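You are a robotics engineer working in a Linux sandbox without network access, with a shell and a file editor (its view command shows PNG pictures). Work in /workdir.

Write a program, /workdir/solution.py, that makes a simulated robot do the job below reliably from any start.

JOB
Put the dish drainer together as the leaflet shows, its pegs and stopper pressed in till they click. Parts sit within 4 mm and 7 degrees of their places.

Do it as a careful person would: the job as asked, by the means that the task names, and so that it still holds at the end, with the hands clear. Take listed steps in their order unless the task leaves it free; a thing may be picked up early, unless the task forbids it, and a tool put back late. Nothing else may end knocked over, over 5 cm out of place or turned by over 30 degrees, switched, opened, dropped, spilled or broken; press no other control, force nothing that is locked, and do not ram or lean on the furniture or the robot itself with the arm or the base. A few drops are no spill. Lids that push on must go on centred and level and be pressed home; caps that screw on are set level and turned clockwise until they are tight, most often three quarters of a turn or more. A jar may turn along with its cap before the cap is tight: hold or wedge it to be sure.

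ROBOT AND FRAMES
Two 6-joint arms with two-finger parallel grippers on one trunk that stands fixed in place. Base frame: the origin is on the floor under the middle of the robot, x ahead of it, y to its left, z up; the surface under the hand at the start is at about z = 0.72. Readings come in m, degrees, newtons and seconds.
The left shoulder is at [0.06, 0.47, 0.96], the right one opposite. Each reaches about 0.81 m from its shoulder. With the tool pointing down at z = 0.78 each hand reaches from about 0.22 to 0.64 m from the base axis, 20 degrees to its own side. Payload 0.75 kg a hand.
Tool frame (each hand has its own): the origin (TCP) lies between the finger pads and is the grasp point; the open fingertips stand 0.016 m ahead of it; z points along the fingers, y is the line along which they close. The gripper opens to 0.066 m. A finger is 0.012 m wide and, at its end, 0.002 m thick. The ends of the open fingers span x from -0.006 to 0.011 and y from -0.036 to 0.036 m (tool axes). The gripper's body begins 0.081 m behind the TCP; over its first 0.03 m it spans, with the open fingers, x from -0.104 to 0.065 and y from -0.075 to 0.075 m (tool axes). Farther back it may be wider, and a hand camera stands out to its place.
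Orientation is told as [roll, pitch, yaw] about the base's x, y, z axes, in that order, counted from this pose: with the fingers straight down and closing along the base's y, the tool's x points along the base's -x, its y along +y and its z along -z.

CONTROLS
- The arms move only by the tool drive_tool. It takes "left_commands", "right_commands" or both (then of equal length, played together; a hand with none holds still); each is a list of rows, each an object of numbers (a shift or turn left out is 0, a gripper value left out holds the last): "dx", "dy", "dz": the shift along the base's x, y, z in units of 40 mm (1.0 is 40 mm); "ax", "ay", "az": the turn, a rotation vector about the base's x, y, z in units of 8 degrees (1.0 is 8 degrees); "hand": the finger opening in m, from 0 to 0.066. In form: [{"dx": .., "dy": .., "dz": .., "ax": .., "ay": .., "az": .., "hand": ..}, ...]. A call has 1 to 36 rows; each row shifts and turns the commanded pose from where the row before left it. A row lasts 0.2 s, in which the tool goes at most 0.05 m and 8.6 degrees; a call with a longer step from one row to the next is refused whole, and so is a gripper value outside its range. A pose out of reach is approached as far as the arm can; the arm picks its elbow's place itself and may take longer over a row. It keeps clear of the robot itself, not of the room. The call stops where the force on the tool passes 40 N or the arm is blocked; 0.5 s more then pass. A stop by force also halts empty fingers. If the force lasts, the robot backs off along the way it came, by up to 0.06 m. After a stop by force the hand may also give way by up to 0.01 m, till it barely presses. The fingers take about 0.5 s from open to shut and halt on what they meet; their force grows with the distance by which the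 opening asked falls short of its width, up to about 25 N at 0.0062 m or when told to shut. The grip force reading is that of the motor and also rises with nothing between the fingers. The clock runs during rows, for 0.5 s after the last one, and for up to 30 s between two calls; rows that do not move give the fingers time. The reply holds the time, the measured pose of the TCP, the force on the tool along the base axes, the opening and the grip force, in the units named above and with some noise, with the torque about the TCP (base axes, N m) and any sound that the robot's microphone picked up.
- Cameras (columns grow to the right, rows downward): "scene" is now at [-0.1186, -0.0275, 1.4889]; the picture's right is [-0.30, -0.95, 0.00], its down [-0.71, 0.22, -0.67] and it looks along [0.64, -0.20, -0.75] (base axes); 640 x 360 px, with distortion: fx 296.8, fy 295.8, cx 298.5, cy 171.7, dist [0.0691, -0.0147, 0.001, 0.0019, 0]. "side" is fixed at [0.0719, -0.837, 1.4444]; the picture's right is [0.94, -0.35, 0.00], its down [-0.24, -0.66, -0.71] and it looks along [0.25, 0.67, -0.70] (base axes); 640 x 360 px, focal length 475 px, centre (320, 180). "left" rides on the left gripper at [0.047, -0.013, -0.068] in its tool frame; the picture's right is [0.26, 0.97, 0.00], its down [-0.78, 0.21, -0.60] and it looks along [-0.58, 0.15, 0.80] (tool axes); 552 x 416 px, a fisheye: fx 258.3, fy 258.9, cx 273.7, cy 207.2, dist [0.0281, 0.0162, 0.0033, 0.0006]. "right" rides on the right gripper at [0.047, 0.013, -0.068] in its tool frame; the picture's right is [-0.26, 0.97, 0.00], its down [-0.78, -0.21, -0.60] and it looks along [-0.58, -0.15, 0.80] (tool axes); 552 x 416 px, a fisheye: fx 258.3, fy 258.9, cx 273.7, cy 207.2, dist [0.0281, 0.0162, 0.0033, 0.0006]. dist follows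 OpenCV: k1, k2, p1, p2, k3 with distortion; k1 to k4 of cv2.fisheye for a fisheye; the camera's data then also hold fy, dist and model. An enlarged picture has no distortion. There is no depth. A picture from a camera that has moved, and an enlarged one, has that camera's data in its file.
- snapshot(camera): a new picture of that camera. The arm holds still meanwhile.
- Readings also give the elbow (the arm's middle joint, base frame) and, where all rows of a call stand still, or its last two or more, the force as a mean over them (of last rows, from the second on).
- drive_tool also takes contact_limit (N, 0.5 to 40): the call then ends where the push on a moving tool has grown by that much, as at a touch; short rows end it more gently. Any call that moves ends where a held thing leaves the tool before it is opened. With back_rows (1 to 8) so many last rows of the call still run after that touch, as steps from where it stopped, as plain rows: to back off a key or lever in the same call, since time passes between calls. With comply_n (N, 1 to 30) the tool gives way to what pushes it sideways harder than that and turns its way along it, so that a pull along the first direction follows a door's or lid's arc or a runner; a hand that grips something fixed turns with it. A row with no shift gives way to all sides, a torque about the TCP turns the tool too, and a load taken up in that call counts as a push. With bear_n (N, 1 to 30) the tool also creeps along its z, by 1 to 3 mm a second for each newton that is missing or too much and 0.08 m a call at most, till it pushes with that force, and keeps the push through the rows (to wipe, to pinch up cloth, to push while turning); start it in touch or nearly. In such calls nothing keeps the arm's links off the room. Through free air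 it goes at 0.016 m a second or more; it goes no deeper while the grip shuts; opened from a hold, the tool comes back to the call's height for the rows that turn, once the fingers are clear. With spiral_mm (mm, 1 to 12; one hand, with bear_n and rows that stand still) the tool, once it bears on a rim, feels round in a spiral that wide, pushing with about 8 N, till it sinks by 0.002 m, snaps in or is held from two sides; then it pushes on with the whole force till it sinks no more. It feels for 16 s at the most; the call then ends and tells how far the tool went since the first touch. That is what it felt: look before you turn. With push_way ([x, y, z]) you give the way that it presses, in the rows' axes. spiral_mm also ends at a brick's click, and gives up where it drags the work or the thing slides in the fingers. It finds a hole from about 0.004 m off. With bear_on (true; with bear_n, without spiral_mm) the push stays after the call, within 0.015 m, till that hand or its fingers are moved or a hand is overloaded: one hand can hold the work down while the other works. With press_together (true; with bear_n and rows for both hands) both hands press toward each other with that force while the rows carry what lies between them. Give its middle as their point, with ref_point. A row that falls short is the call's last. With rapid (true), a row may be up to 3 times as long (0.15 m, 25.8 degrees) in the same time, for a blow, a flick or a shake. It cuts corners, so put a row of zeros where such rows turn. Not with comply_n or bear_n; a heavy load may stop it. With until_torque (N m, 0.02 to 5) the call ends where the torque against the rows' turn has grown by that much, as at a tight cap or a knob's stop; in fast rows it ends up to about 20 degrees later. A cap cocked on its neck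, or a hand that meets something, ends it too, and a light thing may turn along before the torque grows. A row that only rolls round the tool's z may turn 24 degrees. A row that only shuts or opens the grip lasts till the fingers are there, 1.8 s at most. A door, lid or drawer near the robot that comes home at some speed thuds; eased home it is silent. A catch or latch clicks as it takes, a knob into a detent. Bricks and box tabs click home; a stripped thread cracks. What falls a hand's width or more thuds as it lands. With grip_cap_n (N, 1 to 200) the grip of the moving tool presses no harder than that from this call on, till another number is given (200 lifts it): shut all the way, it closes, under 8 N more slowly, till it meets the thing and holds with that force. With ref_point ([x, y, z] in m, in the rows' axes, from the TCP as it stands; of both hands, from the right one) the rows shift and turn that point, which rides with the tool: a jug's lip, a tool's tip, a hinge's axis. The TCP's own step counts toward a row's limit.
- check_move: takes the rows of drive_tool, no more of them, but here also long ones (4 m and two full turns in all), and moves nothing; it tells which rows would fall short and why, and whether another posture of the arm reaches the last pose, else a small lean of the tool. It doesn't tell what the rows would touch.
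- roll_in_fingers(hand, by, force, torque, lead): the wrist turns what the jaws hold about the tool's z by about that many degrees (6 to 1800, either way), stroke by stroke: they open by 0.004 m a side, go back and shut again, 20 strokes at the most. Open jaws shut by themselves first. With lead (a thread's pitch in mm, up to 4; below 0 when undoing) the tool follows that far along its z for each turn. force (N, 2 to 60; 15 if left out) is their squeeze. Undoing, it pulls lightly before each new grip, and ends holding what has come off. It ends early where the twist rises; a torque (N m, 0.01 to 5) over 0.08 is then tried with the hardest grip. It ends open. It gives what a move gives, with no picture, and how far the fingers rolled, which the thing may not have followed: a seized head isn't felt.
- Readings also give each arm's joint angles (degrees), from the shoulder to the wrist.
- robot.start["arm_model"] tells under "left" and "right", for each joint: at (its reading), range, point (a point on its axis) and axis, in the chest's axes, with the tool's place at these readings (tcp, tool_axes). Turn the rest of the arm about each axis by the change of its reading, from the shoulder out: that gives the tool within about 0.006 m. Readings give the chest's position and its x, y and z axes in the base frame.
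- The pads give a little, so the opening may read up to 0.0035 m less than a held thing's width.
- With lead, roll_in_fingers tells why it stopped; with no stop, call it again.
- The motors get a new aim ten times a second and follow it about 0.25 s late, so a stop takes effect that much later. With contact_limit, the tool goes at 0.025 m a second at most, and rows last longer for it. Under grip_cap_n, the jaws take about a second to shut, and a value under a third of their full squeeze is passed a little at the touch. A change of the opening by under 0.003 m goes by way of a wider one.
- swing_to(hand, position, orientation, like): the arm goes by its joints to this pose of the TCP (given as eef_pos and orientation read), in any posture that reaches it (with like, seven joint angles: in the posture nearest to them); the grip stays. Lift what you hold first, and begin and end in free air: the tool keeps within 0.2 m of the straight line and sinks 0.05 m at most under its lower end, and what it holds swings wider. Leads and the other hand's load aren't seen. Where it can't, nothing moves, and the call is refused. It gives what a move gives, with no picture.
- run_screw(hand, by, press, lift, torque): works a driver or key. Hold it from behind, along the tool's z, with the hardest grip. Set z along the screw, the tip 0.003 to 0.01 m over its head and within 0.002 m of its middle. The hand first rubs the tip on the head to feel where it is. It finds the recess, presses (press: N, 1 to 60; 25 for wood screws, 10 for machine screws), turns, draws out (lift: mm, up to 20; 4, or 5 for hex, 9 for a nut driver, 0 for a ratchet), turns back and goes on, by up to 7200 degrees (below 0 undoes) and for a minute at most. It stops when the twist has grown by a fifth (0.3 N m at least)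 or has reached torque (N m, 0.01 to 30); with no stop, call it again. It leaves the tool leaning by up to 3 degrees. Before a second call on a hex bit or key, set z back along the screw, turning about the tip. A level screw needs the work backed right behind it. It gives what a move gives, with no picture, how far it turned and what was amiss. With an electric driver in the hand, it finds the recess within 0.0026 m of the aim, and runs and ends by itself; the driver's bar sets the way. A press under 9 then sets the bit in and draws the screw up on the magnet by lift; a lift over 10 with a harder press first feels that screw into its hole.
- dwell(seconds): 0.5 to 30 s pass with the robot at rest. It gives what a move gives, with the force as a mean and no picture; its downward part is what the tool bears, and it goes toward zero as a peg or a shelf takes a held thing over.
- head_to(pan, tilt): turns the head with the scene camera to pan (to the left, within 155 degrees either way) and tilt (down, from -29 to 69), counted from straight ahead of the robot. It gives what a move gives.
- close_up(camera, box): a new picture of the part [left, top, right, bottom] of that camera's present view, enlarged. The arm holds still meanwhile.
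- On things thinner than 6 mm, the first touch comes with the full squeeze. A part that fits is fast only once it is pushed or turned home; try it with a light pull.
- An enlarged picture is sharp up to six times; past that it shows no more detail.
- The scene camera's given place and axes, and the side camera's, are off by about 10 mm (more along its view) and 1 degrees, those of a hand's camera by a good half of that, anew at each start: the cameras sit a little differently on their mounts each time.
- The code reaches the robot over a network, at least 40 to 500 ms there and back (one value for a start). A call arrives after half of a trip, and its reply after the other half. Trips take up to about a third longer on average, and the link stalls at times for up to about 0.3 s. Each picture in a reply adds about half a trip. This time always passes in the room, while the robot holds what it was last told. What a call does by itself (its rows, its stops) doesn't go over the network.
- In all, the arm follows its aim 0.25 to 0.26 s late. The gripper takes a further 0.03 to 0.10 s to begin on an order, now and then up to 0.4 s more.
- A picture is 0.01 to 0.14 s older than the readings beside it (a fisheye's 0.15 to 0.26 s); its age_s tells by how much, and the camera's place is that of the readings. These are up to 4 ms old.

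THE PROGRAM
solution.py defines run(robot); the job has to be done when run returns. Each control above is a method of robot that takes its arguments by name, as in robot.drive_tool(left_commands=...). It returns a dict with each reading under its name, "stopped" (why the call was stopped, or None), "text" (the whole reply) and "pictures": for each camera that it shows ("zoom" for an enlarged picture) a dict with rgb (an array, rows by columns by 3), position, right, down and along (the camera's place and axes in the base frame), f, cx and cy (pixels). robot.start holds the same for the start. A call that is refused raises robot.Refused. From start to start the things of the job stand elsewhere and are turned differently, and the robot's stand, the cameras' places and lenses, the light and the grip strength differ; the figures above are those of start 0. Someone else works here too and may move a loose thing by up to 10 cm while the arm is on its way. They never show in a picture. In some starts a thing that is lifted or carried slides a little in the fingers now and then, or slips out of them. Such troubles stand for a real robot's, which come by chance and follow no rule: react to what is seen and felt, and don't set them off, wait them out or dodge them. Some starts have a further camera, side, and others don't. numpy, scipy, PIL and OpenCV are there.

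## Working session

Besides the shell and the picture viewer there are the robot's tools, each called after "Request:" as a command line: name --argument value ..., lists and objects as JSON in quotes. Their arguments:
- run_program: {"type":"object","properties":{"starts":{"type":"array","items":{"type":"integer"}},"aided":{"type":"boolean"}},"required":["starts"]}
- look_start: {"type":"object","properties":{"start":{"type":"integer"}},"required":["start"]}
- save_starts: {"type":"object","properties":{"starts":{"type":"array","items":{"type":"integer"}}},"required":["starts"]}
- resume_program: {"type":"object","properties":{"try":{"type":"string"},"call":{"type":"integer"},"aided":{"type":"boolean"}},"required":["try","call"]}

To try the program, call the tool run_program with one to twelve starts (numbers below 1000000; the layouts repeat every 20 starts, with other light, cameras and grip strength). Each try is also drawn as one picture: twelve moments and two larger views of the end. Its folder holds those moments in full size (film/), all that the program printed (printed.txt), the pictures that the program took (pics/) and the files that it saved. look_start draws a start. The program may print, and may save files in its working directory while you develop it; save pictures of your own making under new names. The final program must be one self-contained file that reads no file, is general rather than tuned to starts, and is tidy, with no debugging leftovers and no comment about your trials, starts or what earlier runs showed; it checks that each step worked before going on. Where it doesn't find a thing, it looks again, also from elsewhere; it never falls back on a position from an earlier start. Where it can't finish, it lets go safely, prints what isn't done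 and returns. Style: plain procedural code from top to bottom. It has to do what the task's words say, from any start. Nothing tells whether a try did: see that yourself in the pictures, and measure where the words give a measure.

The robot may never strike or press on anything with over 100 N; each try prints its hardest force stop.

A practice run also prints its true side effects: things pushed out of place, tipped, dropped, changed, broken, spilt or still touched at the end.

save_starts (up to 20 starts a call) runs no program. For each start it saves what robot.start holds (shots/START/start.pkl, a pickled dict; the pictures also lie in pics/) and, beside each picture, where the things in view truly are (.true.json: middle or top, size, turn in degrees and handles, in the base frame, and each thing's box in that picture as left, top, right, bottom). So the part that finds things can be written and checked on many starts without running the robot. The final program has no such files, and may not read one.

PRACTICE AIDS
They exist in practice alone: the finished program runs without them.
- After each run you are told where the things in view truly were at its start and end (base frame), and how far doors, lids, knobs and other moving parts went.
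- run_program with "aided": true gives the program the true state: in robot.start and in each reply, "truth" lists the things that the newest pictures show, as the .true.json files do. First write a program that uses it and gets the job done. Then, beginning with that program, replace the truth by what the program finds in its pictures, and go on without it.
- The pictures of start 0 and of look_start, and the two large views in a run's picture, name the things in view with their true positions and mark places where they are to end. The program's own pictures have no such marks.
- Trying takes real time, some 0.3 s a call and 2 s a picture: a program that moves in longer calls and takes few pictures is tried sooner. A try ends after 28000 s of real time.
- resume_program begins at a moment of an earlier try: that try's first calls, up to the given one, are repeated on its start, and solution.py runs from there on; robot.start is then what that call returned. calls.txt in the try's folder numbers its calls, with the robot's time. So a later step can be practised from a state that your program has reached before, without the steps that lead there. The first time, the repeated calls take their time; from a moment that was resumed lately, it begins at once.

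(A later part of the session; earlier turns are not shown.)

```bash
cd /workdir && cat src/h_plan.py src/i_choose.py
```

```text
# ---------------------------------------------------------------- ways to hold the parts

def grips(point, closing, approach, depth, width, gap, cost):
    """The two grips, with the hand either way round, whose pads meet point at depth along the tool's z."""
    rows = []
    for y in (unit(closing), -unit(closing)):
        R = np.c_[np.cross(y, approach), y, approach]
        T = pose(np.array(point) * MM - R @ [1 * MM, 0, depth * MM], R)
        rows.append(dict(T=T, point=np.array(point) * MM, width=width * MM,
                         opening=min((width + 2 * gap) * MM, WIDE), cost=cost))
    return rows


def leaning(axis, tilt):
    return rot(np.multiply(axis, tilt * DEG)) @ -EZ


def round_grips(places, tilts, roll=0):
    R = about(0, roll * DEG)
    return [grip for height, width, depth, cost in places for tilt in tilts
            for grip in grips((0, 0, height), R @ EY, R @ leaning(EY, tilt), depth, width, 7,
                              cost + (min(tilt, 90) / 45) ** 2 + (roll / 7) ** 2)]


def all_grips(kind):
    rows = []
    if kind == 'stopper':
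        for roll in (0, 8, -8):
            rows += round_grips([(19, 14.8, 9, 0), (24, 15, 12, 1)], range(0, 43, 6), roll)
            rows += round_grips([(21, 15, 11, .5), (22, 15, 13, 1)], range(48, 97, 8), roll)
        rows += round_grips([(8, 30.5, 12, 0)], (90, 110, 130, 150, 180))
    if kind == 'peg':
        rows = round_grips([(112, 13.9, 4, 0)], (0, 15, 30, 40, 50, 60, 75, 90))
        rows += round_grips([(z, 11.6, 4, .6) for z in (92, 72)], (40, 50, 60, 75, 90))
        rows += round_grips([(z, 11.6, 13, .8) for z in (50, 25)], (60, 90, 120))
    if kind == 'rail':
        for y in range(0, 91, 15):
            for tilt in range(-60, 61, 10):
                cost = (y / 45) ** 2 + (tilt / 40) ** 2
                rows += grips((0, y, 12.5 + abs(tilt) / 14), EX, leaning(EX, tilt), 16, 24, 8, cost)
                rows += grips((abs(tilt) / 14, y, 12), EZ, rot(EZ * tilt * DEG) @ -EX, 16, 24, 8, cost + 1)
    if kind == 'hoop':
        for roll in range(0, 61, 10):
            for pitch in range(-60, 61, 10):
                approach = rot(EX * roll * DEG) @ leaning(EY, pitch)
                for x in (-12, 0, 12):
                    rows += grips((x, 0, 95), np.cross(approach, EX), approach, 7, 5, 8,
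                                  (roll / 35) ** 2 + (pitch / 35) ** 2 + (x / 20) ** 2)
    if kind == 'cup':
        for tilt in range(-60, 61, 10):
            cost = (tilt / 40) ** 2
            for x in (0, 15, 30):
                rows += grips((x, 0, 76), EY, leaning(EY, tilt), 16, 56, 5, cost + (x / 30) ** 2)
            for x in (-25, 25):
                rows += grips((x, 26.5, 80), EY, leaning(EY, tilt), 16, 3, 7, cost + 1.5)
            rows += grips((48.5, 0, 82), EX, leaning(EX, tilt), 16, 3, 7, cost + 2.5)
    if kind == 'divider':
        for tilt in range(-70, 71, 10):
            for y in (0, 12):
                rows += grips((0, y, 98 + abs(tilt) / 20), EX, leaning(EX, tilt), 16, 2.7, 8,
                              (tilt / 40) ** 2 + (y / 25) ** 2)
            rows += grips((0, 0, 88), EY, leaning(EY, tilt), 14, 49, 7, (tilt / 40) ** 2 + 2.5)
    return [g for g in rows if clearance(PALMS['left'], apply(inv(g['T']), SHAPES[kind]['cloud'])).min() > 4 * MM]


GRIPS = {kind: all_grips(kind) for kind in SHAPES if kind != 'tray'}
BACK = 45 * MM


def alike(kind, T):
    """The poses in which a part looks the same as at T."""
    n = 24 if kind in ROUND else 2
    return np.array([T @ turned(EZ * 2 * np.pi * k / n) for k in range(n)])


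def backed(T, distance):
    return T @ pose(-EZ * distance)


def raised(T, height):
    return pose(EZ * height) @ T


# ---------------------------------------------------------------- keeping clear of things

def cloud_of(bodies):
    return np.vstack([apply(T, body['cloud']) for body, T in bodies])


def obstacles(*left_out):
    """Points on all bodies but the large flat ones and those whose names begin with the given words."""
    bodies = world()[1]
    return cloud_of(b for name, b in bodies.items() if not f'{name} '.startswith(tuple(f'{w} ' for w in ('board', *left_out))))


def gap_between(bodies, cloud, far=.03):
    """The least distance from these bodies to a cloud of points, the table, the board and the leaflet."""
    gap = far
    for body, T in bodies:
        near = cloud[((cloud - apply(T, body['middle'])) ** 2).sum(1) < (body['radius'] + far) ** 2]
        if len(near):
            gap = min(gap, clearance(body, apply(inv(T), near), far).min())
    corners = np.vstack([apply(T, body['points'][::len(body['points']) // 40 + 1]) for body, T in bodies])
    return min(gap, ground_gap(corners, far))


def hand_gap(hand, tool, opening, cloud):
    """How much room a hand has at a pose; its body needs more than its fingers."""
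    *fingers, palm = hand_bodies(hand, tool, opening).values()
    gap = gap_between([palm], cloud) - 4 * MM
    return gap if gap < 0 else min(gap, gap_between(fingers, cloud))


def strain(hand, tools):
    """A cost that grows near the joints' limits and near poses that have failed, and is endless beyond the limits."""
    q = joints_for(hand, tools)
    room = np.minimum(q - LOWEST, HIGHEST - q) / (np.array([20, 15, 22, 50, 20, 25]) * DEG)
    cost = 2 * (np.clip(1 - room, 0, 1) ** 2).sum(-1) + .03 * q[..., 5] ** 2
    for failed in ARMS[hand]['failed']:
        cost += 2 * np.exp(-(((q - failed) / (np.array([3, 3, 5, 20, 15, 20]) * DEG)) ** 2).sum(-1))
    return np.where(room.min(-1) < 0, np.inf, cost)


def station(hand, held, poses, rise, cloud, margin=0.0):
    """A place where a part is taken or left: the cost of each grip in each of its poses there."""
    tools = np.asarray(poses)[None] @ np.array([g['T'] for g in held])[:, None]
    cost = strain(hand, tools) + .3 * (strain(hand, raised(tools, rise)) + strain(hand, backed(tools, BACK)))
    cost[(tools[..., 2, :3] @ PALMS[hand]['points'].T).min(-1) + tools[..., 2, 3] < TABLE + 5 * MM] = np.inf
    return dict(hand=hand, grips=held, poses=poses, tools=tools, cost=cost, rise=rise, cloud=cloud, margin=margin, checked={})


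def crowding(stop, g, k):
    """A cost that grows as the hand has less room at a station, and on its way in and out."""
    tool, grip = stop['tools'][g, k], stop['grips'][g]
    if (g, k) not in stop['checked']:
        gap = np.inf
        for T in (tool, backed(tool, BACK / 2), backed(tool, BACK), raised(tool, stop['rise'])):
            if gap > .5 * MM:
                gap = min(gap, hand_gap(stop['hand'], T, grip['opening'], stop['cloud']) - stop['margin'])
        stop['checked'][g, k] = max(0, 6 * MM / gap - 1) * .7 if gap > .5 * MM else np.inf
    return stop['checked'][g, k]


def best_pose(stop, g):
    """The cost and the index of the best pose for one grip at a station."""
    best = np.inf, 0
    for k in np.argsort(stop['cost'][g]):
        if stop['cost'][g, k] >= best[0]:
            break
        best = min(best, (stop['cost'][g, k] + crowding(stop, g, k), k))
    return best


def best_grips(stations, most=1, limit=30.0):
    """The cheapest grips that work at all these stations, as (cost, index)."""
    own = np.array([g['cost'] for g in stations[0]['grips']])
    bound = own + sum(s['cost'].min(1) for s in stations)
    found = []
    for g in np.argsort(bound):
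        if bound[g] >= (found[most - 1][0] if len(found) >= most else limit):
            break
        cost = own[g]
        for s in stations:
            cost += best_pose(s, g)[0] if cost < limit else 0
        if cost < limit:
            found = sorted(found + [(cost, g)])
    return found[:most]


def moving_bodies(hand, q, opening):
    tool, forearm = arm_poses(hand, q)
    bodies = [*hand_bodies(hand, tool, opening).values(), (FOREARM, forearm)]
    name = ARMS[hand]['holds']
    return bodies + ([(SHAPES[PARTS[name]['kind']], tool @ VALUES[name])] if name else [])


def find_path(hand, goal, opening):
    """Joint angles by way of which the arm gets to goal without touching anything."""
    start, cloud = ARMS[hand]['q'], obstacles(hand, ARMS[hand]['holds'])
    ends = [(tool_pose(hand, q)[:3, 3], gap_between(moving_bodies(hand, q, opening), cloud)) for q in (start, goal)]

    def is_free(a, b):
        n = int(abs((b - a) * [3, 3, 2, 1, 1.3, .7]).max() / (4 * DEG)) + 2
        for t in RNG.permutation(n) + 1:
            bodies = moving_bodies(hand, a + (b - a) * t / n, opening)
            need = min([22 * MM] + [gap - 1.5 * MM + .12 * np.linalg.norm(bodies[2][1][:3, 3] - p) for p, gap in ends])
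            if gap_between(bodies, cloud) < need:
                return False
        return True

    def lifted(q, height):
        """Straight up, or else by the shoulder and the elbow."""
        straight = joints_for(hand, raised(tool_pose(hand, q), height))
        fits = ((straight > LOWEST) & (straight < HIGHEST)).all() and abs(straight - q).max() < 1
        return straight if fits else q + height * np.array([0, -2.6, 1.2, 0, .6, 0])

    routes = [[]] + [[lifted((start + goal) / 2, h)] for h in (.04, .08)]
    routes += [[lifted(start, a), lifted(goal, b)] for a, b in
               sorted(((a, b) for a in (0, .04, .08, .13, .19) for b in (0, .04, .08, .13, .19)), key=sum)[1:]]
    for _ in range(150):
        vias = [lifted(q, RNG.uniform(0, .2)) for q in (start, goal)]
        routes.append([vias[0], np.mean(vias, 0) + RNG.normal([0, -15, 10, 0, 0, 0], 15) * DEG, vias[1]])
    for vias in routes:
        points = [start, *(np.clip(q, LOWEST, HIGHEST) for q in vias), goal]
        if all(is_free(a, b) for a, b in zip(points, points[1:])):
            return points
    raise Trouble(f'no free way for the {hand} arm')


def travel(hand, goal, opening=None):
    """Takes the tool to a pose, round whatever is in the way."""
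    points = find_path(hand, joints_for(hand, goal), min(opening or WIDE, ARMS[hand]['opening']))
    pace = .8 if ARMS[hand]['holds'] else 1.2
    follow(hand, np.vstack([joint_line(hand, a, b, pace) for a, b in zip(points, points[1:])
                            if abs(a - b).max() > 1e-4]), opening)


def straight_line(hand, start, goal, step):
    d = difference(goal, start)
    n = int(max(np.linalg.norm(d[:3]), np.linalg.norm(d[3:]) * .12) / step) + 1
    path = np.array([joints_for(hand, nudged(start, d * (k + 1) / n)) for k in range(n)])
    if (path[:, 2] < KINK + 3 * DEG).any() or abs(np.diff(np.vstack([joints_for(hand, start), path]), axis=0)).max() > .4:
        raise Trouble(f'the {hand} arm cannot reach there')
    return path


def glide(hand, goal, step=8 * MM, **options):
    """Takes the tool to a pose in a straight line."""
    return follow(hand, straight_line(hand, tool_pose(hand), goal, step), **options)


def rest_pose(hand):
    return VALUES['robot'] @ pose([.33, .6 * SIDE[hand], 1.05], DOWN)


def park(hand):
    if np.linalg.norm(difference(tool_pose(hand), rest_pose(hand))[:3]) > .04:
        travel(hand, rest_pose(hand), None if ARMS[hand]['holds'] else WIDE)


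def busy_space(hand, tools):
    """Points on an arm at the poses that it is about to take."""
    return cloud_of(body for T in tools for body in moving_bodies(hand, joints_for(hand, T), WIDE))


def make_way(hand, tools):
    """Parks the other arm if it is near these poses of this one."""
    other = OTHER[hand]
    bodies, cloud = moving_bodies(other, ARMS[other]['q'], WIDE), busy_space(hand, tools)
    if min(clearance(body, apply(inv(T), cloud), .08).min() for body, T in bodies) < .07:
        park(other)


def watch(hand, points, tool):
    """Puts this hand's camera where it sees the points from the side, while the other hand works at tool."""
    other, middle = OTHER[hand], points.mean(0)
    busy, cloud = busy_space(other, [tool, raised(tool, .05), tool_pose(other)]), obstacles(*HANDS, ARMS[other]['holds'])
    screens = [b for name, b in world()[1].items() if name.split()[0] not in HANDS and name != ARMS[other]['holds']]
    screens += moving_bodies(other, joints_for(other, tool), ARMS[other]['opening'])[:4]
    head = world()[0]['scene'][:3, 3]
    tools = [tool_pose(hand)]
    for heading in np.arange(0, 360, 15) * DEG:
        for slope in np.array([30, 42, 55]) * DEG:
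            for roll in np.arange(4) * 90 * DEG:
                R = about(2, heading) @ about(1, np.pi / 2 + slope) @ about(2, roll)
                tools += [pose(middle - R[:, 2] * d, R) @ inv(VALUES[hand + ' camera']) for d in (.27, .34, .42)]
    tools = np.array(tools)
    cameras = tools @ VALUES[hand + ' camera']
    sight = middle - cameras[:, :3, 3]
    cost = (strain(hand, tools) + 4 * (unit(sight) @ unit(middle - head)) ** 2 + 4 * np.linalg.norm(sight, axis=1)
            + 30 * (1 - (unit(sight) * cameras[:, :3, 2]).sum(1)) ** 1.5 + 1.0 * (np.arange(len(tools)) > 0))
    best = np.inf, None
    for k in np.argsort(cost):
        if cost[k] >= best[0]:
            break
        bodies = moving_bodies(hand, joints_for(hand, tools[k]), WIDE)
        if gap_between(bodies, cloud) < .028 or min(clearance(b, apply(inv(T), busy), .08).min() for b, T in bodies) < .07:
            continue
        hidden = sum(blocked(b, apply(inv(T), cameras[k, :3, 3]), apply(inv(T), points), .98, MM)
                     for b, T in screens + bodies[:2])
        best = min(best, (cost[k] + 5 * (hidden > 0).mean(), k))
    if best[1] is None:
        park(hand)
    elif best[1]:
        travel(hand, tools[best[1]], WIDE)
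    return best[1] is not None


# ---------------------------------------------------------------- what goes where, and by which hand

# The seats in the leaflet's order, each as a kind of part and a number.
SEATS = ([('stopper', 0), ('rail', 0), ('rail', 1)] + [('hoop', i) for i in range(6)]
         + [('peg', 1), ('peg', 2), ('peg', 0), ('cup', 0), ('divider', 0)])

# How far each kind of part goes down from its first touch, and the points of it that have to find their way in.
DEPTHS = dict(stopper=7 * MM, rail=8.5 * MM, hoop=24 * MM, peg=20 * MM, cup=14 * MM, divider=92 * MM)
FEET = dict(stopper=[[0, 0, 0]], rail=[[0, .11, 0], [0, -.11, 0]], hoop=[[.05, 0, 0], [-.05, 0, 0]], peg=[[0, 0, 0]],
            cup=[[.05, 0, 0], [-.05, 0, 0]], divider=[[0, .024, 0], [0, -.024, 0]])
HOVER = 15 * MM
RELAY_COST = 5.0


def part_in(seat):
    return next((name for name, part in PARTS.items() if part['seat'] == seat), None)


def nearest_alike(kind, goal, T):
    """That pose of a part at its goal which is turned most nearly as T is."""
    if kind in ROUND:
        return pose(goal[:3, 3], turn_between(T[:3, 2], goal[:3, 2]) @ T[:3, :3])
    return max(alike(kind, goal), key=lambda U: U[:3, 0] @ T[:3, 0])


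def bearers(seat):
    """The parts in which this seat is."""
    return [part_in(s) for s in dict(hoop=[('rail', 0), ('rail', 1)], divider=[('cup', 0)]).get(seat[0], [])]


def seat_pose(seat):
    kind, i = seat
    below = [nearest_alike(kind_of(name), place(name), np.eye(4)) for name in bearers(seat)]
    if kind == 'hoop':
        near, far = (apply(T, [0, HOLES[i], DEPTHS[kind]]) for T in below)
        return pose((near + far) / 2 - EZ * DEPTHS[kind], turn_between(EX, (far - near) * [1, 1, 0]))
    if kind == 'divider':
        return below[0] @ pose(EZ * 3 * MM)
    spots = dict(stopper=[DRAIN], rail=CHANNELS, peg=SOCKETS, cup=[RECESS])[kind]
    return VALUES['tray'] @ pose([*spots[i], 6.3 * MM if kind == 'stopper' else FLOOR])


def lift_height(name):
    """How far a part must rise to be free of what it stands on or in."""
    body, cloud = SHAPES[kind_of(name)], obstacles(*HANDS, name)
    heights = np.array([25, 32, 45, 60, 80, 105]) * MM
    return next((h for h in heights if gap_between([(body, raised(place(name), h))], cloud) > 7 * MM), heights[1])


def seat_station(hand, held, name, seat):
    return station(hand, held, alike(seat[0], seat_pose(seat)), DEPTHS[seat[0]] + HOVER, obstacles(*HANDS, name))


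def meeting_poses(kind):
    """Poses of a part, turned every way, in the air between the arms."""
    middles, turns = RNG.uniform([.3, -.06, .94], [.42, .06, 1], (600, 3)), Rotation.from_quat(RNG.normal(size=(600, 4)))
    return np.array([VALUES['robot'] @ pose(p, R) @ pose(-SHAPES[kind]['middle']) for p, R in zip(middles, turns.as_matrix())])


def spare_poses(kind, cloud):
    """Poses in which a part can rest on a free piece of the board, or of the table beside it."""
    body, poses = SHAPES[kind], []
    rests = [resting_poses(kind, tilt, .3 * body['radius']) for tilt in RESTS[kind][kind in HOLDERS:]]
    for k, spot in enumerate(RNG.uniform([-.2, -.5, 0], [.05, .5, 0], (1000, 3))):
        rest = rests[k % len(rests)]
        T = shifted(rest[RNG.integers(len(rest))], spot)
        points, near = apply(T, body['cloud']), cloud[np.linalg.norm(cloud - spot, axis=1) < body['radius'] + .06]
        beyond = clearance(BOARD, points * [1, 1, 0])
        if ((beyond.max() < 1e-6 or beyond.min() > .025) and not over_tray(points)
                and clearance(body, apply(inv(T), near)).min(initial=1) > .02):
            poses.extend(alike(kind, raised(T, MM + TABLE * (beyond.min() > .025))))
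    return np.array(poses)


def best_relay(giver, firsts, name, seat, in_air):
    """The cheapest way from one of these (cost, grip) to a grip that suits the seat.

    The part goes from hand to hand, or is put down. Put down anywhere, it is at least a step on."""
    kind, cloud = seat[0], obstacles(*HANDS, name)
    poses, rise, margin = (meeting_poses(kind), 0, 8 * MM) if in_air else (spare_poses(kind, cloud), 25 * MM, 0)
    giving = station(giver, [grip for _, grip in firsts], poses, rise, cloud, 2 * margin)
    goals = [seat_station(hand, GRIPS[kind], name, seat) for hand in ([OTHER[giver]] if in_air else HANDS)]
    costs = giving['cost'] + [[cost] for cost, _ in firsts]
    order = np.argsort(costs + RNG.uniform(0, 3, costs.shape)).T[:1500 // len(firsts)]
    free = ((i, k) for row in order for i, k in enumerate(row) if costs[i, k] < 25 and crowding(giving, i, k) < 9)
    best = dict(cost=np.inf)
    for i, k in islice(free, 150):
        cost, first, tool = RELAY_COST + costs[i, k] + crowding(giving, i, k), firsts[i][1], giving['tools'][i, k]
        relay = dict(cost=cost + 40, first=first, pose=poses[k], in_air=in_air)
        if relay['cost'] < best['cost'] and not in_air:
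            best = relay
        hands = [body for d in (0, BACK) for body in hand_bodies(giver, backed(tool, d), first['opening']).values()]
        for goal in goals if cost < best['cost'] else []:
            taking = station(goal['hand'], GRIPS[kind], alike(kind, poses[k]), rise,
                             np.vstack([cloud, cloud_of(hands)]) if in_air else cloud, margin)
            if in_air:
                apart = np.linalg.norm(taking['tools'][..., :3, 3] - tool[:3, 3], axis=-1)
                taking['cost'][(taking['tools'][..., :3, 2] @ tool[:3, 2] > .4) | (apart < 25 * MM)] = np.inf
            for onward, g in best_grips([taking, goal], 1, min(30, best['cost'] - cost)):
                best = dict(relay, cost=cost + onward, grip=GRIPS[kind][g], spin=spin_of(taking, g))
    return best


def spin_of(stop, g):
    """The turn of a part, into a pose that looks the same, for which a grip is best at a station."""
    return inv(stop['poses'][0]) @ stop['poses'][best_pose(stop, g)[1]]


def choose_relay(giver, firsts, name, seat):
    """Slim parts go from hand to hand and the others are put down, unless that doesn't serve."""
    slim = seat[0] in HOLDERS
    best = best_relay(giver, firsts, name, seat, slim)
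    if best['cost'] > 25:
        best = min(best, best_relay(giver, firsts, name, seat, not slim), key=lambda relay: relay['cost'])
    return best


def choose_pickup(seat):
    """The hand, part, grip and turn of the part with which to begin filling a seat."""
    kind, best = seat[0], (np.inf,)
    sources = [(name, station(hand, GRIPS[kind], alike(kind, place(name)), lift_height(name), obstacles(*HANDS, name)))
               for name in loose_parts(kind) for hand in HANDS]
    for name, source in sources:
        for cost, g in best_grips([source, seat_station(source['hand'], GRIPS[kind], name, seat)], 1, min(best[0], 30)):
            best = cost, name, source, g
    starts = [(best_grips([source], 40)[::2], name, source) for name, source in sources] if best[0] > RELAY_COST + 3 else []
    for n, (found, name, source) in enumerate(sorted((row for row in starts if row[0]), key=lambda row: row[0][0])):
        if n == 0 or best[0] > 25:
            relay = choose_relay(source['hand'], [(c, GRIPS[kind][g]) for c, g in found], name, seat)
            if relay['cost'] < best[0]:
                best = relay['cost'], name, source, next(g for _, g in found if GRIPS[kind][g] is relay['first'])
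    if len(best) == 1:
        raise Trouble(f'no hand can take a {kind}')
    STATE['cost'], name, source, g = best
    return source['hand'], name, GRIPS[kind][g], spin_of(source, g)
```

```bash
cd /workdir && cat src/c_models.py; cat ed.py
```

```text
# ---------------------------------------------------------------- the kit and the hands
# The world frame lies where the tray first stands: x away from the robot, y to its left, z = 0 on the work board.
# A part's origin is the middle of its lower end. Sizes are in mm where they are scaled by MM.

FLOOR, TABLE = 5 * MM, -10 * MM
CHANNELS = np.array([[-78, 40], [22, 40]]) * MM
RECESS, DRAIN = np.array([35.9, -116]) * MM, np.array([-70.1, -116]) * MM
SOCKETS = np.array([[77.9, -40], [77.9, 40], [77.9, 120]]) * MM
HOLES = (np.arange(6) - 2.5) * 34 * MM


def walls(centre, length, width, thick, top):
    """The four walls round a pocket, and the edges of their top."""
    solids = [box((centre[0] + s * (length + thick) / 2, centre[1], top / 2), (thick, width + 2 * thick, top))
              for s in (1, -1)]
    solids += [box((centre[0], centre[1] + s * (width + thick) / 2, top / 2), (length + 2 * thick, thick, top))
               for s in (1, -1)]
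    return solids, [marks(rounded(length, width, 0, top, centre), STEP, False),
                    marks(rounded(length + 2 * thick, width + 2 * thick, 0, top, centre), STEP, True)]


def collar(centre, outer, inner, top):
    return ([lathe([(outer, 0), (outer, top)], centre, 16)],
            [marks(circle(outer, top, centre), STEP, True), marks(circle(inner, top, centre, 24), LIGHT, False)])


def tray_shape():
    pieces = [walls(c, *np.array([25.15, 221.15, 3.5, 13.5]) * MM) for c in CHANNELS]
    pieces += [walls(RECESS, *np.array([101.2, 57.2, 3.65, 18.9]) * MM)]
    pieces += [collar(DRAIN, *np.array([15.1, 10.35, 13]) * MM)]
    pieces += [collar(c, *np.array([10.5, 6.2, 25]) * MM) for c in SOCKETS]
    rim = walls((0, 0), *np.array([212, 312, 4, 12]) * MM)[0]
    return shape(rim + [s for solids, _ in pieces for s in solids], [e for _, edges in pieces for e in edges])


def stopper_shape(*kinds):
    solids = [lathe(p) * MM for p in ([(8.7, 0), (10.1, 1.5), (10.1, 7)], [(15.25, 7), (15.25, 9.2)],
                                      [(7.1, 9.2), (7.6, 27), (5.4, 28.7)])]
    return shape(solids, [outline(s, kind, MM) for s in solids for kind in kinds])


def rail_shape(kind=LIGHT):
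    solid = box((0, 0, 12), (24, 220, 24)) * MM
    holes = [marks(circle(2.95 * MM, 24 * MM, (0, y), 16), kind, False) for y in HOLES]
    return shape([solid], holes + [outline(solid, WOOD)] * (kind != SPOT))


def hoop_shape(kind=PLAIN):
    a = np.linspace(0, np.pi / 2, 6)
    half = np.vstack([[50, 0, 0], np.c_[26 + 24 * np.cos(a), 0 * a, 71 + 24 * np.sin(a)]]) * MM
    return shape(*tube(np.vstack([half, half[::-1] * [-1, 1, 1]]), 2.5 * MM, kind))


def peg_shape():
    shaft = lathe([(5.8, 0), (5.8, 104.6)]) * MM
    cap = lathe([(6.95, 104.6), (6.95, 119), (5.6, 122.5), (3.2, 123.6)]) * MM
    return shape([shaft, cap], [outline(shaft, WOOD), outline(cap, TEAL)], blur=.15 * MM)


def cup_shape():
    rings = (95.8, 51.8, 5.3, 0), (99.2, 55.2, 7, 1.7), (100, 56, 7, 94.5), (99, 55, 6.5, 95)
    hull = np.vstack([rounded(*ring) for ring in rings]) * MM
    mouth = marks(rounded(94, 50, 4, 95) * MM, LIGHT, False)
    sides = walls((0, 0), *np.array([94, 50, 3, 95]) * MM)[0]
    return dict(shape([hull], [outline(hull, TEAL), mouth], blur=.2 * MM), cloud=shape(sides)['cloud'])


def divider_shape(kind=PLAIN):
    side = np.vstack([rounded(49, 224, 12, 0)[:12, :2], [[-24.5, 0], [24.5, 0]]])
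    solid = np.vstack([np.c_[np.full(len(side), s), side] for s in (1.35, -1.35)]) * MM
    return shape([solid], [outline(solid, kind)])


def finger_shape(side):
    """In the tool frame of a shut hand."""
    tip = [[-3.4, 0, 16], [6.9, 0, 16], [-3.4, 2, 16], [6.4, 2, 16]]
    middle = [[-23.5, 5.57, -40], [17, 5.57, -40], [-16, 26, -40], [18, 26, -40]]
    back = [[x, y, -81] for x in (-30, 24) for y in (5.57, 34)]
    solids = [np.array(s) * [1, side, 1] * MM for s in (tip + middle, middle + back)]
    edges = outline(solids[0], LIGHT, MM)
    edges[:, 12:15] *= -1
    return shape(solids, [edges[edges[:, 2] > -35 * MM]], 8 * MM, slack=1.2 * MM)


def palm_shape(side):
    solids = [box((0, 0, -96), (74, 150, 30)), box((49, 13 * side, -88), (44, 46, 44)),
              box((-62, 0, -138), (86, 50, 64)), box((0, 0, -165), (76, 84, 110))]
    return shape([s * MM for s in solids], step=20 * MM, slack=4 * MM)


SHAPES = dict(tray=tray_shape(), stopper=stopper_shape(TEAL), rail=rail_shape(), hoop=hoop_shape(), peg=peg_shape(),
              cup=cup_shape(), divider=divider_shape())
SOUGHT = dict({kind: [body] for kind, body in SHAPES.items()}, hoop=[hoop_shape(GREY), SHAPES['hoop']],
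              divider=[divider_shape(GREY), SHAPES['divider']], rail=[rail_shape(SPOT), SHAPES['rail']])
DETAILED = dict(stopper=stopper_shape(TEAL, CREASE))
HOLDERS = dict(hoop=shape([box((x, 0, 10), (22, 62, 20)) * MM for x in (50, -50)]),
               peg=shape([lathe([(13.5, 0), (13.5, 20)], n=12) * MM]),
               divider=shape([box((0, 0, 10), (22, 62, 20)) * MM]))
BOARD = shape([box((-40, 0, -5), (330, 780, 10)) * MM], step=.1)
LEAFLET = shape([np.array([[x, y, z] for x, z in ((130, -10), (260, -10), (200, 290), (260, 290))
                           for y in (-190, 190)]) * MM], step=.1)
SURROUNDINGS = shape([box((80, 0, -60), (720, 1500, 100)) * MM, BOARD['points'], LEAFLET['points']], step=.5)
TRAY_FLOOR = shape([box((0, 0, 0), (.22, .32, 2 * FLOOR))], step=.5)
FINGERS = {side: finger_shape(side) for side in (1, -1)}
PALMS = dict(left=palm_shape(-1), right=palm_shape(1))
PLATFORM = shape([box((145, 0, 825), (56, 1200, 24)) * MM], step=12 * MM, slack=4 * MM)
FOREARM = shape([box((0, 0, 150), (66, 70, 340)) * MM], step=30 * MM, slack=8 * MM)
def sub(f,a,b,n=1):
    s=open(f).read(); assert s.count(a)>=1,(f,a); open(f,'w').write(s.replace(a,b) if n==0 else s.replace(a,b,n))
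def cut(f,start,end,new):
    s=open(f).read(); i=s.index(start); j=s.index(end,i) if end else len(s); open(f,'w').write(s[:i]+new+s[j:])
import glob
A,B,C,D,E,F,G,H,I,J,K,Z=[(glob.glob(f'/workdir/src/{c}_*.py') or [None])[0] for c in 'abcdefghijkz']
```

```bash
cd /workdir && ls runs | tail -8; cut -c1-190 runs/017_start200/out.txt | head -150
```

```text
016_start109
016_start110
016_start112
016_start114
016_start116
016_start119
017_start200
017_start201
[15 6s] survey 1
[15 6s] L1 s:tray=350/350 odd 0.5   0.1s
[15 6s] surveyed; missing ['rail 2'] unsure ['tray', 'cup 1', 'rail 2', 'divider 1', 'hoop 1', 'hoop 2', 'hoop 3', 'hoop 4', 'hoop 5', 'hoop 6', 'stopper 1']
[17 45s] L2 l:leftfinger1=117/123 l:leftfinger-1=121/123 odd 1.6 l0.0mm/0.00  0.2s
[17 45s] L3 l:tray=320/350 odd 2.1 l18.5mm/4.23  0.2s
[19 50s] L4 l:leftfinger1=120/123 l:leftfinger-1=120/123 odd 1.4 l0.4mm/0.15  0.1s
[19 50s] L5 l:tray=341/350 odd 0.7 l0.8mm/0.37  0.1s
[21 55s] L6 l:leftfinger1=119/123 l:leftfinger-1=108/123 odd 0.8 l0.2mm/0.12  0.1s
[21 55s] L7 l:tray=330/350 odd 0.4 l0.7mm/0.31  0.1s
[24 67s] L8 r:rightfinger1=119/123 r:rightfinger-1=120/123 odd 2.3 r0.0mm/0.00  0.2s
[24 67s] L9 r:tray=340/350 odd 2.3 r20.7mm/4.29  0.2s
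[26 71s] L10 r:rightfinger1=117/123 r:rightfinger-1=123/123 odd 0.8 r0.2mm/0.10  0.1s
[26 71s] L11 r:tray=348/350 odd 1.0 r1.8mm/0.55  0.1s
[28 76s] L12 r:rightfinger1=117/123 r:rightfinger-1=123/123 odd 0.8 r0.2mm/0.12  0.1s
[28 76s] L13 r:tray=315/350 odd 0.3 r0.6mm/0.31  0.1s
[29 82s] ===== ('stopper', 0)
[30 82s] L14 s:cup1=266/350 odd 0.3   0.1s
[31 82s] L15 s:rail1=301/350 odd 0.4   0.1s
[32 82s] L16 s:stopper1=77/105 odd 1.2   0.1s
[32 82s] INSPECT cup 1 [  -5.06 -424.32   -2.11] [-0.01 -0.11  0.99]
[34 91s] inspected True [  -6.04 -425.94   -4.65] [-0.01 -0.09  1.  ]
[34 91s] INSPECT divider 1 [ -50.57 -245.16    0.  ] [ 0. -0.  1.]
[36 96s] inspected True [ -37.09 -283.7    -0.01] [-0.01 -0.01  1.  ]
[36 96s] INSPECT hoop 1 [ 69.47 281.24  -0.05] [ 0.01 -0.01  1.  ]
[38 105s] inspected False [ 69.47 281.24  -0.05] [ 0.01 -0.01  1.  ]
[38 105s] INSPECT hoop 2 [107.49 281.26  -0.02] [ 0.02 -0.01  1.  ]
[39 105s] inspected False [107.49 281.26  -0.02] [ 0.02 -0.01  1.  ]
[39 105s] INSPECT hoop 3 [ 31.39 280.99   0.06] [ 0.01 -0.01  1.  ]
[40 105s] inspected False [ 31.39 280.99   0.06] [ 0.01 -0.01  1.  ]
[40 105s] INSPECT hoop 4 [-45.21 280.84   0.07] [ 0.01 -0.01  1.  ]
[42 115s] inspected False [-45.21 280.84   0.07] [ 0.01 -0.01  1.  ]
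[42 115s] INSPECT hoop 5 [ -6.5  281.38   0.01] [ 0.   -0.02  1.  ]
[44 120s] inspected False [ -6.5  281.38   0.01] [ 0.   -0.02  1.  ]
[44 120s] INSPECT hoop 6 [-82.65 281.29   0.  ] [ 0.   -0.02  1.  ]
[45 120s] inspected False [-82.65 281.29   0.  ] [ 0.   -0.02  1.  ]
[45 120s] INSPECT stopper 1 [-119.4  -425.58   -2.74] [-0.01  0.02  1.  ]
[47 131s] inspected True [-118.46 -433.85  -10.79] [-0.  0.  1.]
[61 146s] survey 2
[61 146s] surveyed; missing [] unsure ['tray', 'rail 2', 'hoop 5', 'hoop 6']
[61 146s] INSPECT rail 2 [ 74.67 271.15  16.46] [ 0.99 -0.06  0.12]
[63 187s] inspected False [ 74.67 271.15  16.46] [ 0.99 -0.06  0.12]
[63 187s] INSPECT hoop 5 [112.41 344.66   8.35] [ 0.09 -0.99 -0.13]
[64 187s] inspected False [112.41 344.66   8.35] [ 0.09 -0.99 -0.13]
[64 187s] INSPECT hoop 6 [ 60.3  294.99   2.39] [1.   0.07 0.03]
[65 187s] inspected False [ 60.3  294.99   2.39] [1.   0.07 0.03]
[78 201s] survey 3
[78 201s] surveyed; missing ['rail 2'] unsure ['tray', 'hoop 6']
[78 201s] INSPECT hoop 6 [ 60.73 292.71   2.41] [1.   0.1  0.03]
[80 242s] inspected True [ 82.77 245.39   0.  ] [ 0.01 -0.    1.  ]
[80 242s] PICK right stopper 1 cost 0.2 [ 0.  0. 19.] z [-0.1  -0.03 -0.99] at [-118.46 -433.85  -10.79] axis [-0.  0.  1.]
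[83 248s] L17 r:cup1=47/47 r:stopper1=92/99 s:cup1=49/73 s:stopper1=81/106 odd 2.2 r1.3mm/0.28  0.2s
[85 251s] L18 r:stopper1=90/100 odd 0.5 r0.4mm/0.16  0.1s
[86 255s] peck [-0.36 -0.29 -0.35]
[87 255s] L19 r:stopper1=65/68 odd 0.5 r0.7mm/0.14  0.1s
[88 257s] fingers right 0 -> 14.1
[90 260s] L20 r:stopper1=56/58 odd 0.4 r0.1mm/0.03  0.1s
[90 260s] held 
[90 260s] ===== ('stopper', 0)
[90 260s] INSERT right stopper 1 z [-0.09 -0.07 -0.99] q [43. 35. 99. -2. 52. 11.]
[96 278s] L21 r:tray=28/45 r:stopper1=58/58 s:tray=313/350 s:stopper1=52/54 l:tray=76/124 l:stopper1=88/106 odd 2.0 l3.8mm/0.68 r2.5mm/0.37  0.3s
[96 278s] held [-1.5 -0.6 21.1] tilt [1.4 0.4]
[97 283s] peck [-0.6  0.  11.4] tilt [ 0.1 -0.1]
[100 283s] L22 r:tray=31/38 r:stopper1=56/58 s:tray=296/350 s:stopper1=45/51 l:tray=69/125 l:stopper1=90/105 odd 0.9 l0.6mm/0.12 r0.1mm/0.09  0.3s
[100 283s] held [-0.9 -0.6 11.5] tilt [ 0.5 -0.1]
[101 288s] peck [-0.5  0.2  3. ] tilt [ 0.1 -0.1]
[104 288s] L23 r:tray=24/25 r:stopper1=58/58 s:tray=286/345 s:stopper1=23/48 l:tray=62/114 l:stopper1=66/73 odd 0.7 l0.5mm/0.10 r0.2mm/0.07  1.4s
[104 288s] held [-0.6 -0.5  3.1] tilt [0.3 0. ]
[105 292s] drive_tool HEARD snap STOPPED None
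[105 292s] push 1.0 [-0.3  0.7  0.1] tilt [ 0.3 -0. ] [-0.4, -1.1, 9.2]
[109 294s] L24 r:tray=21/23 r:stopper1=59/59 s:tray=257/330 s:stopper1=47/49 l:tray=56/111 l:stopper1=70/72 odd 1.1 l0.6mm/0.11 r0.2mm/0.04  0.4s
[109 294s] held [-0.5 -0.2  0.1] tilt [0.7 0.6]
[110 296s] fingers right 29 -> 28.8
[111 300s] SEATED stopper 1 [0. 0. 0.] tilt [0. 0.] tray [-0.1 -0. ] 0.0
[111 300s] ===== ('rail', 0)
[112 300s] L25 s:cup1=228/288 odd 1.2   0.1s
[113 300s] L26 s:rail1=303/350 odd 0.4   0.1s
[113 300s] PICK left rail 1 cost 0.8 [ 0.    0.   13.21] z [-0.05 -0.17 -0.98] at [-182.52  234.28    1.77] axis [ 0.04 -0.    1.  ]
[117 310s] L27 l:rail1=201/260 s:rail1=139/250 odd 1.8 l5.8mm/0.63  0.4s
[119 314s] L28 l:rail1=205/264 odd 0.8 l0.6mm/0.13  0.2s
[120 318s] peck [ 1.12 -1.27  0.73]
[121 318s] L29 l:rail1=208/262 odd 0.7 l0.3mm/0.11  0.2s
[122 322s] peck [ 1.16  0.26 -0.38]
[123 322s] L30 l:rail1=209/262 odd 0.5 l0.1mm/0.07  0.2s
[124 324s] fingers left 0 -> 23.3
[126 327s] L31 l:rail1=208/239 odd 0.5 l0.3mm/0.05  0.1s
[126 327s] held 
[126 327s] ===== ('rail', 0)
[126 327s] INSERT left rail 1 z [-0.02 -0.17 -0.99] q [-58.  57.  56.  -5.  58.  30.]
[131 340s] L32 l:tray=167/230 l:rail1=218/239 s:tray=276/350 s:rail1=223/225 r:tray=270/337 r:rail1=269/277 odd 2.0 l5.3mm/0.48 r1.7mm/0.48  0.4s
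[131 340s] held [ 3.1  1.9 20.5  4.3  1.9 20.2] tilt [-1.  -0.1]
[132 345s] peck [ 0.   0.2 11.4  1.   0.2 11.3] tilt [-0. -0.]
[135 345s] L33 l:tray=132/182 l:rail1=210/239 s:tray=201/341 s:rail1=228/232 r:tray=190/332 r:rail1=244/276 odd 1.8 l0.5mm/0.05 r0.1mm/0.04  0.4s
[135 345s] held [-0.4 -0.2 11.5  0.2 -0.2 11.6] tilt [0.1 0. ]
[136 350s] peck [ 1.  -0.3  6.4  0.7 -0.3  6.8] tilt [-0.1  0.1]
[137 354s] peck [ 0.  -0.1  4.4 -0.  -0.1  4.2] tilt [ 0. -0.]
[140 354s] L34 l:tray=115/177 l:rail1=218/239 s:tray=164/301 s:rail1=125/129 r:tray=179/331 r:rail1=124/151 odd 1.6 l0.4mm/0.01 r0.2mm/0.02  0.3s
[140 354s] held [-0.4 -0.5  3.7 -0.  -0.5  4.2] tilt [0.  0.1]
[141 358s] push 1.0 [ 0.3  0.9  0.2  0.3  0.9 -0.2] tilt [ 0.  -0.1] [-3.8, 6.6, 2.7]
[142 360s] push 3.0 [ 0.9  0.6 -0.4  0.5  0.6 -0.5] tilt [-0.2 -0. ] [-5.9, 9.0, 9.1]
[146 361s] L35 l:tray=102/177 l:rail1=215/239 s:tray=161/295 s:rail1=125/126 r:tray=175/330 r:rail1=114/150 odd 1.1 l0.3mm/0.08 r0.1mm/0.01  1.8s
[146 361s] held [ 0.2 -0.6  1.5 -0.  -0.6  2. ] tilt [0.4 0.1]
[147 365s] fingers left 40 -> 40.6
[151 368s] L36 l:tray=248/342 l:rail1=243/264 s:tray=249/350 s:rail1=208/213 r:tray=177/350 r:rail1=216/218 odd 1.9 l0.3mm/0.09 r0.2mm/0.02  0.4s
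[151 368s] SEATED rail 1 [ 0.3 -0.4 -0.3 -0.1 -0.4  0.1] tilt [0.1 0.1] tray [-0.1 -0.1] 0.0
[151 368s] ===== ('rail', 1)
[152 368s] L37 s:cup1=266/350 odd 0.9   0.2s
[154 374s] PRINT Trouble: no hand can take a rail
[154 374s] RECOVER
[156 390s] ===== ('rail', 1)
[157 390s] L38 s:cup1=266/350 odd 0.3   0.1s
[158 390s] L39 s:rail2=110/187 odd 3.8   0.1s
[158 390s] INSPECT rail 2 [107.71  -3.46   8.13] [ 1.    0.02 -0.05]
[160 396s] inspected True [107.84  54.86  16.43] [ 1.   -0.01 -0.01]
[160 396s] PRINT Trouble: no hand can take a rail
[160 396s] RECOVER
[161 409s] ===== ('rail', 1)
[162 409s] L40 s:cup1=267/350 odd 0.2   0.1s
[163 409s] L41 s:rail2=110/201 odd 2.7   0.1s
[163 409s] PRINT Trouble: no hand can take a rail
[163 409s] RECOVER
[163 409s] ===== ('rail', 1)
[164 409s] L42 s:cup1=267/350 odd 0.1   0.2s
[165 409s] L43 s:rail2=110/201 odd 0.9   0.1s
[165 409s] PRINT Trouble: no hand can take a rail
[165 409s] RECOVER
[165 409s] ===== ('rail', 1)
[166 409s] L44 s:cup1=266/350 odd 0.2   0.1s
[167 409s] L45 s:rail2=110/201 odd 0.4   0.1s
[167 409s] PRINT Trouble: no hand can take a rail
[167 409s] RECOVER
[167 409s] ===== ('rail', 1)
[168 409s] L46 s:cup1=267/350 odd 0.2   0.2s
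[169 409s] L47 s:rail2=110/201 odd 0.2   0.1s
[169 409s] PRINT Trouble: no hand can take a rail
[169 409s] RECOVER
[169 409s] ===== ('rail', 1)
[170 409s] L48 s:cup1=266/350 odd 0.2   0.1s
[171 409s] L49 s:rail2=110/200 odd 0.1   0.1s
[171 409s] PRINT Trouble: no hand can take a rail
[171 409s] RECOVER
[171 409s] ===== ('rail', 1)
[172 409s] L50 s:cup1=266/350 odd 0.1   0.1s
[173 409s] L51 s:rail2=110/200 odd 0.1   0.1s
[173 409s] PRINT Trouble: no hand can take a rail
[173 409s] RECOVER
[173 409s] ===== ('rail', 1)
[174 409s] L52 s:cup1=267/350 odd 0.1   0.1s
[175 409s] L53 s:rail2=110/200 odd 0.1   0.1s
[175 409s] PRINT Trouble: no hand can take a rail
[175 409s] RECOVER
```

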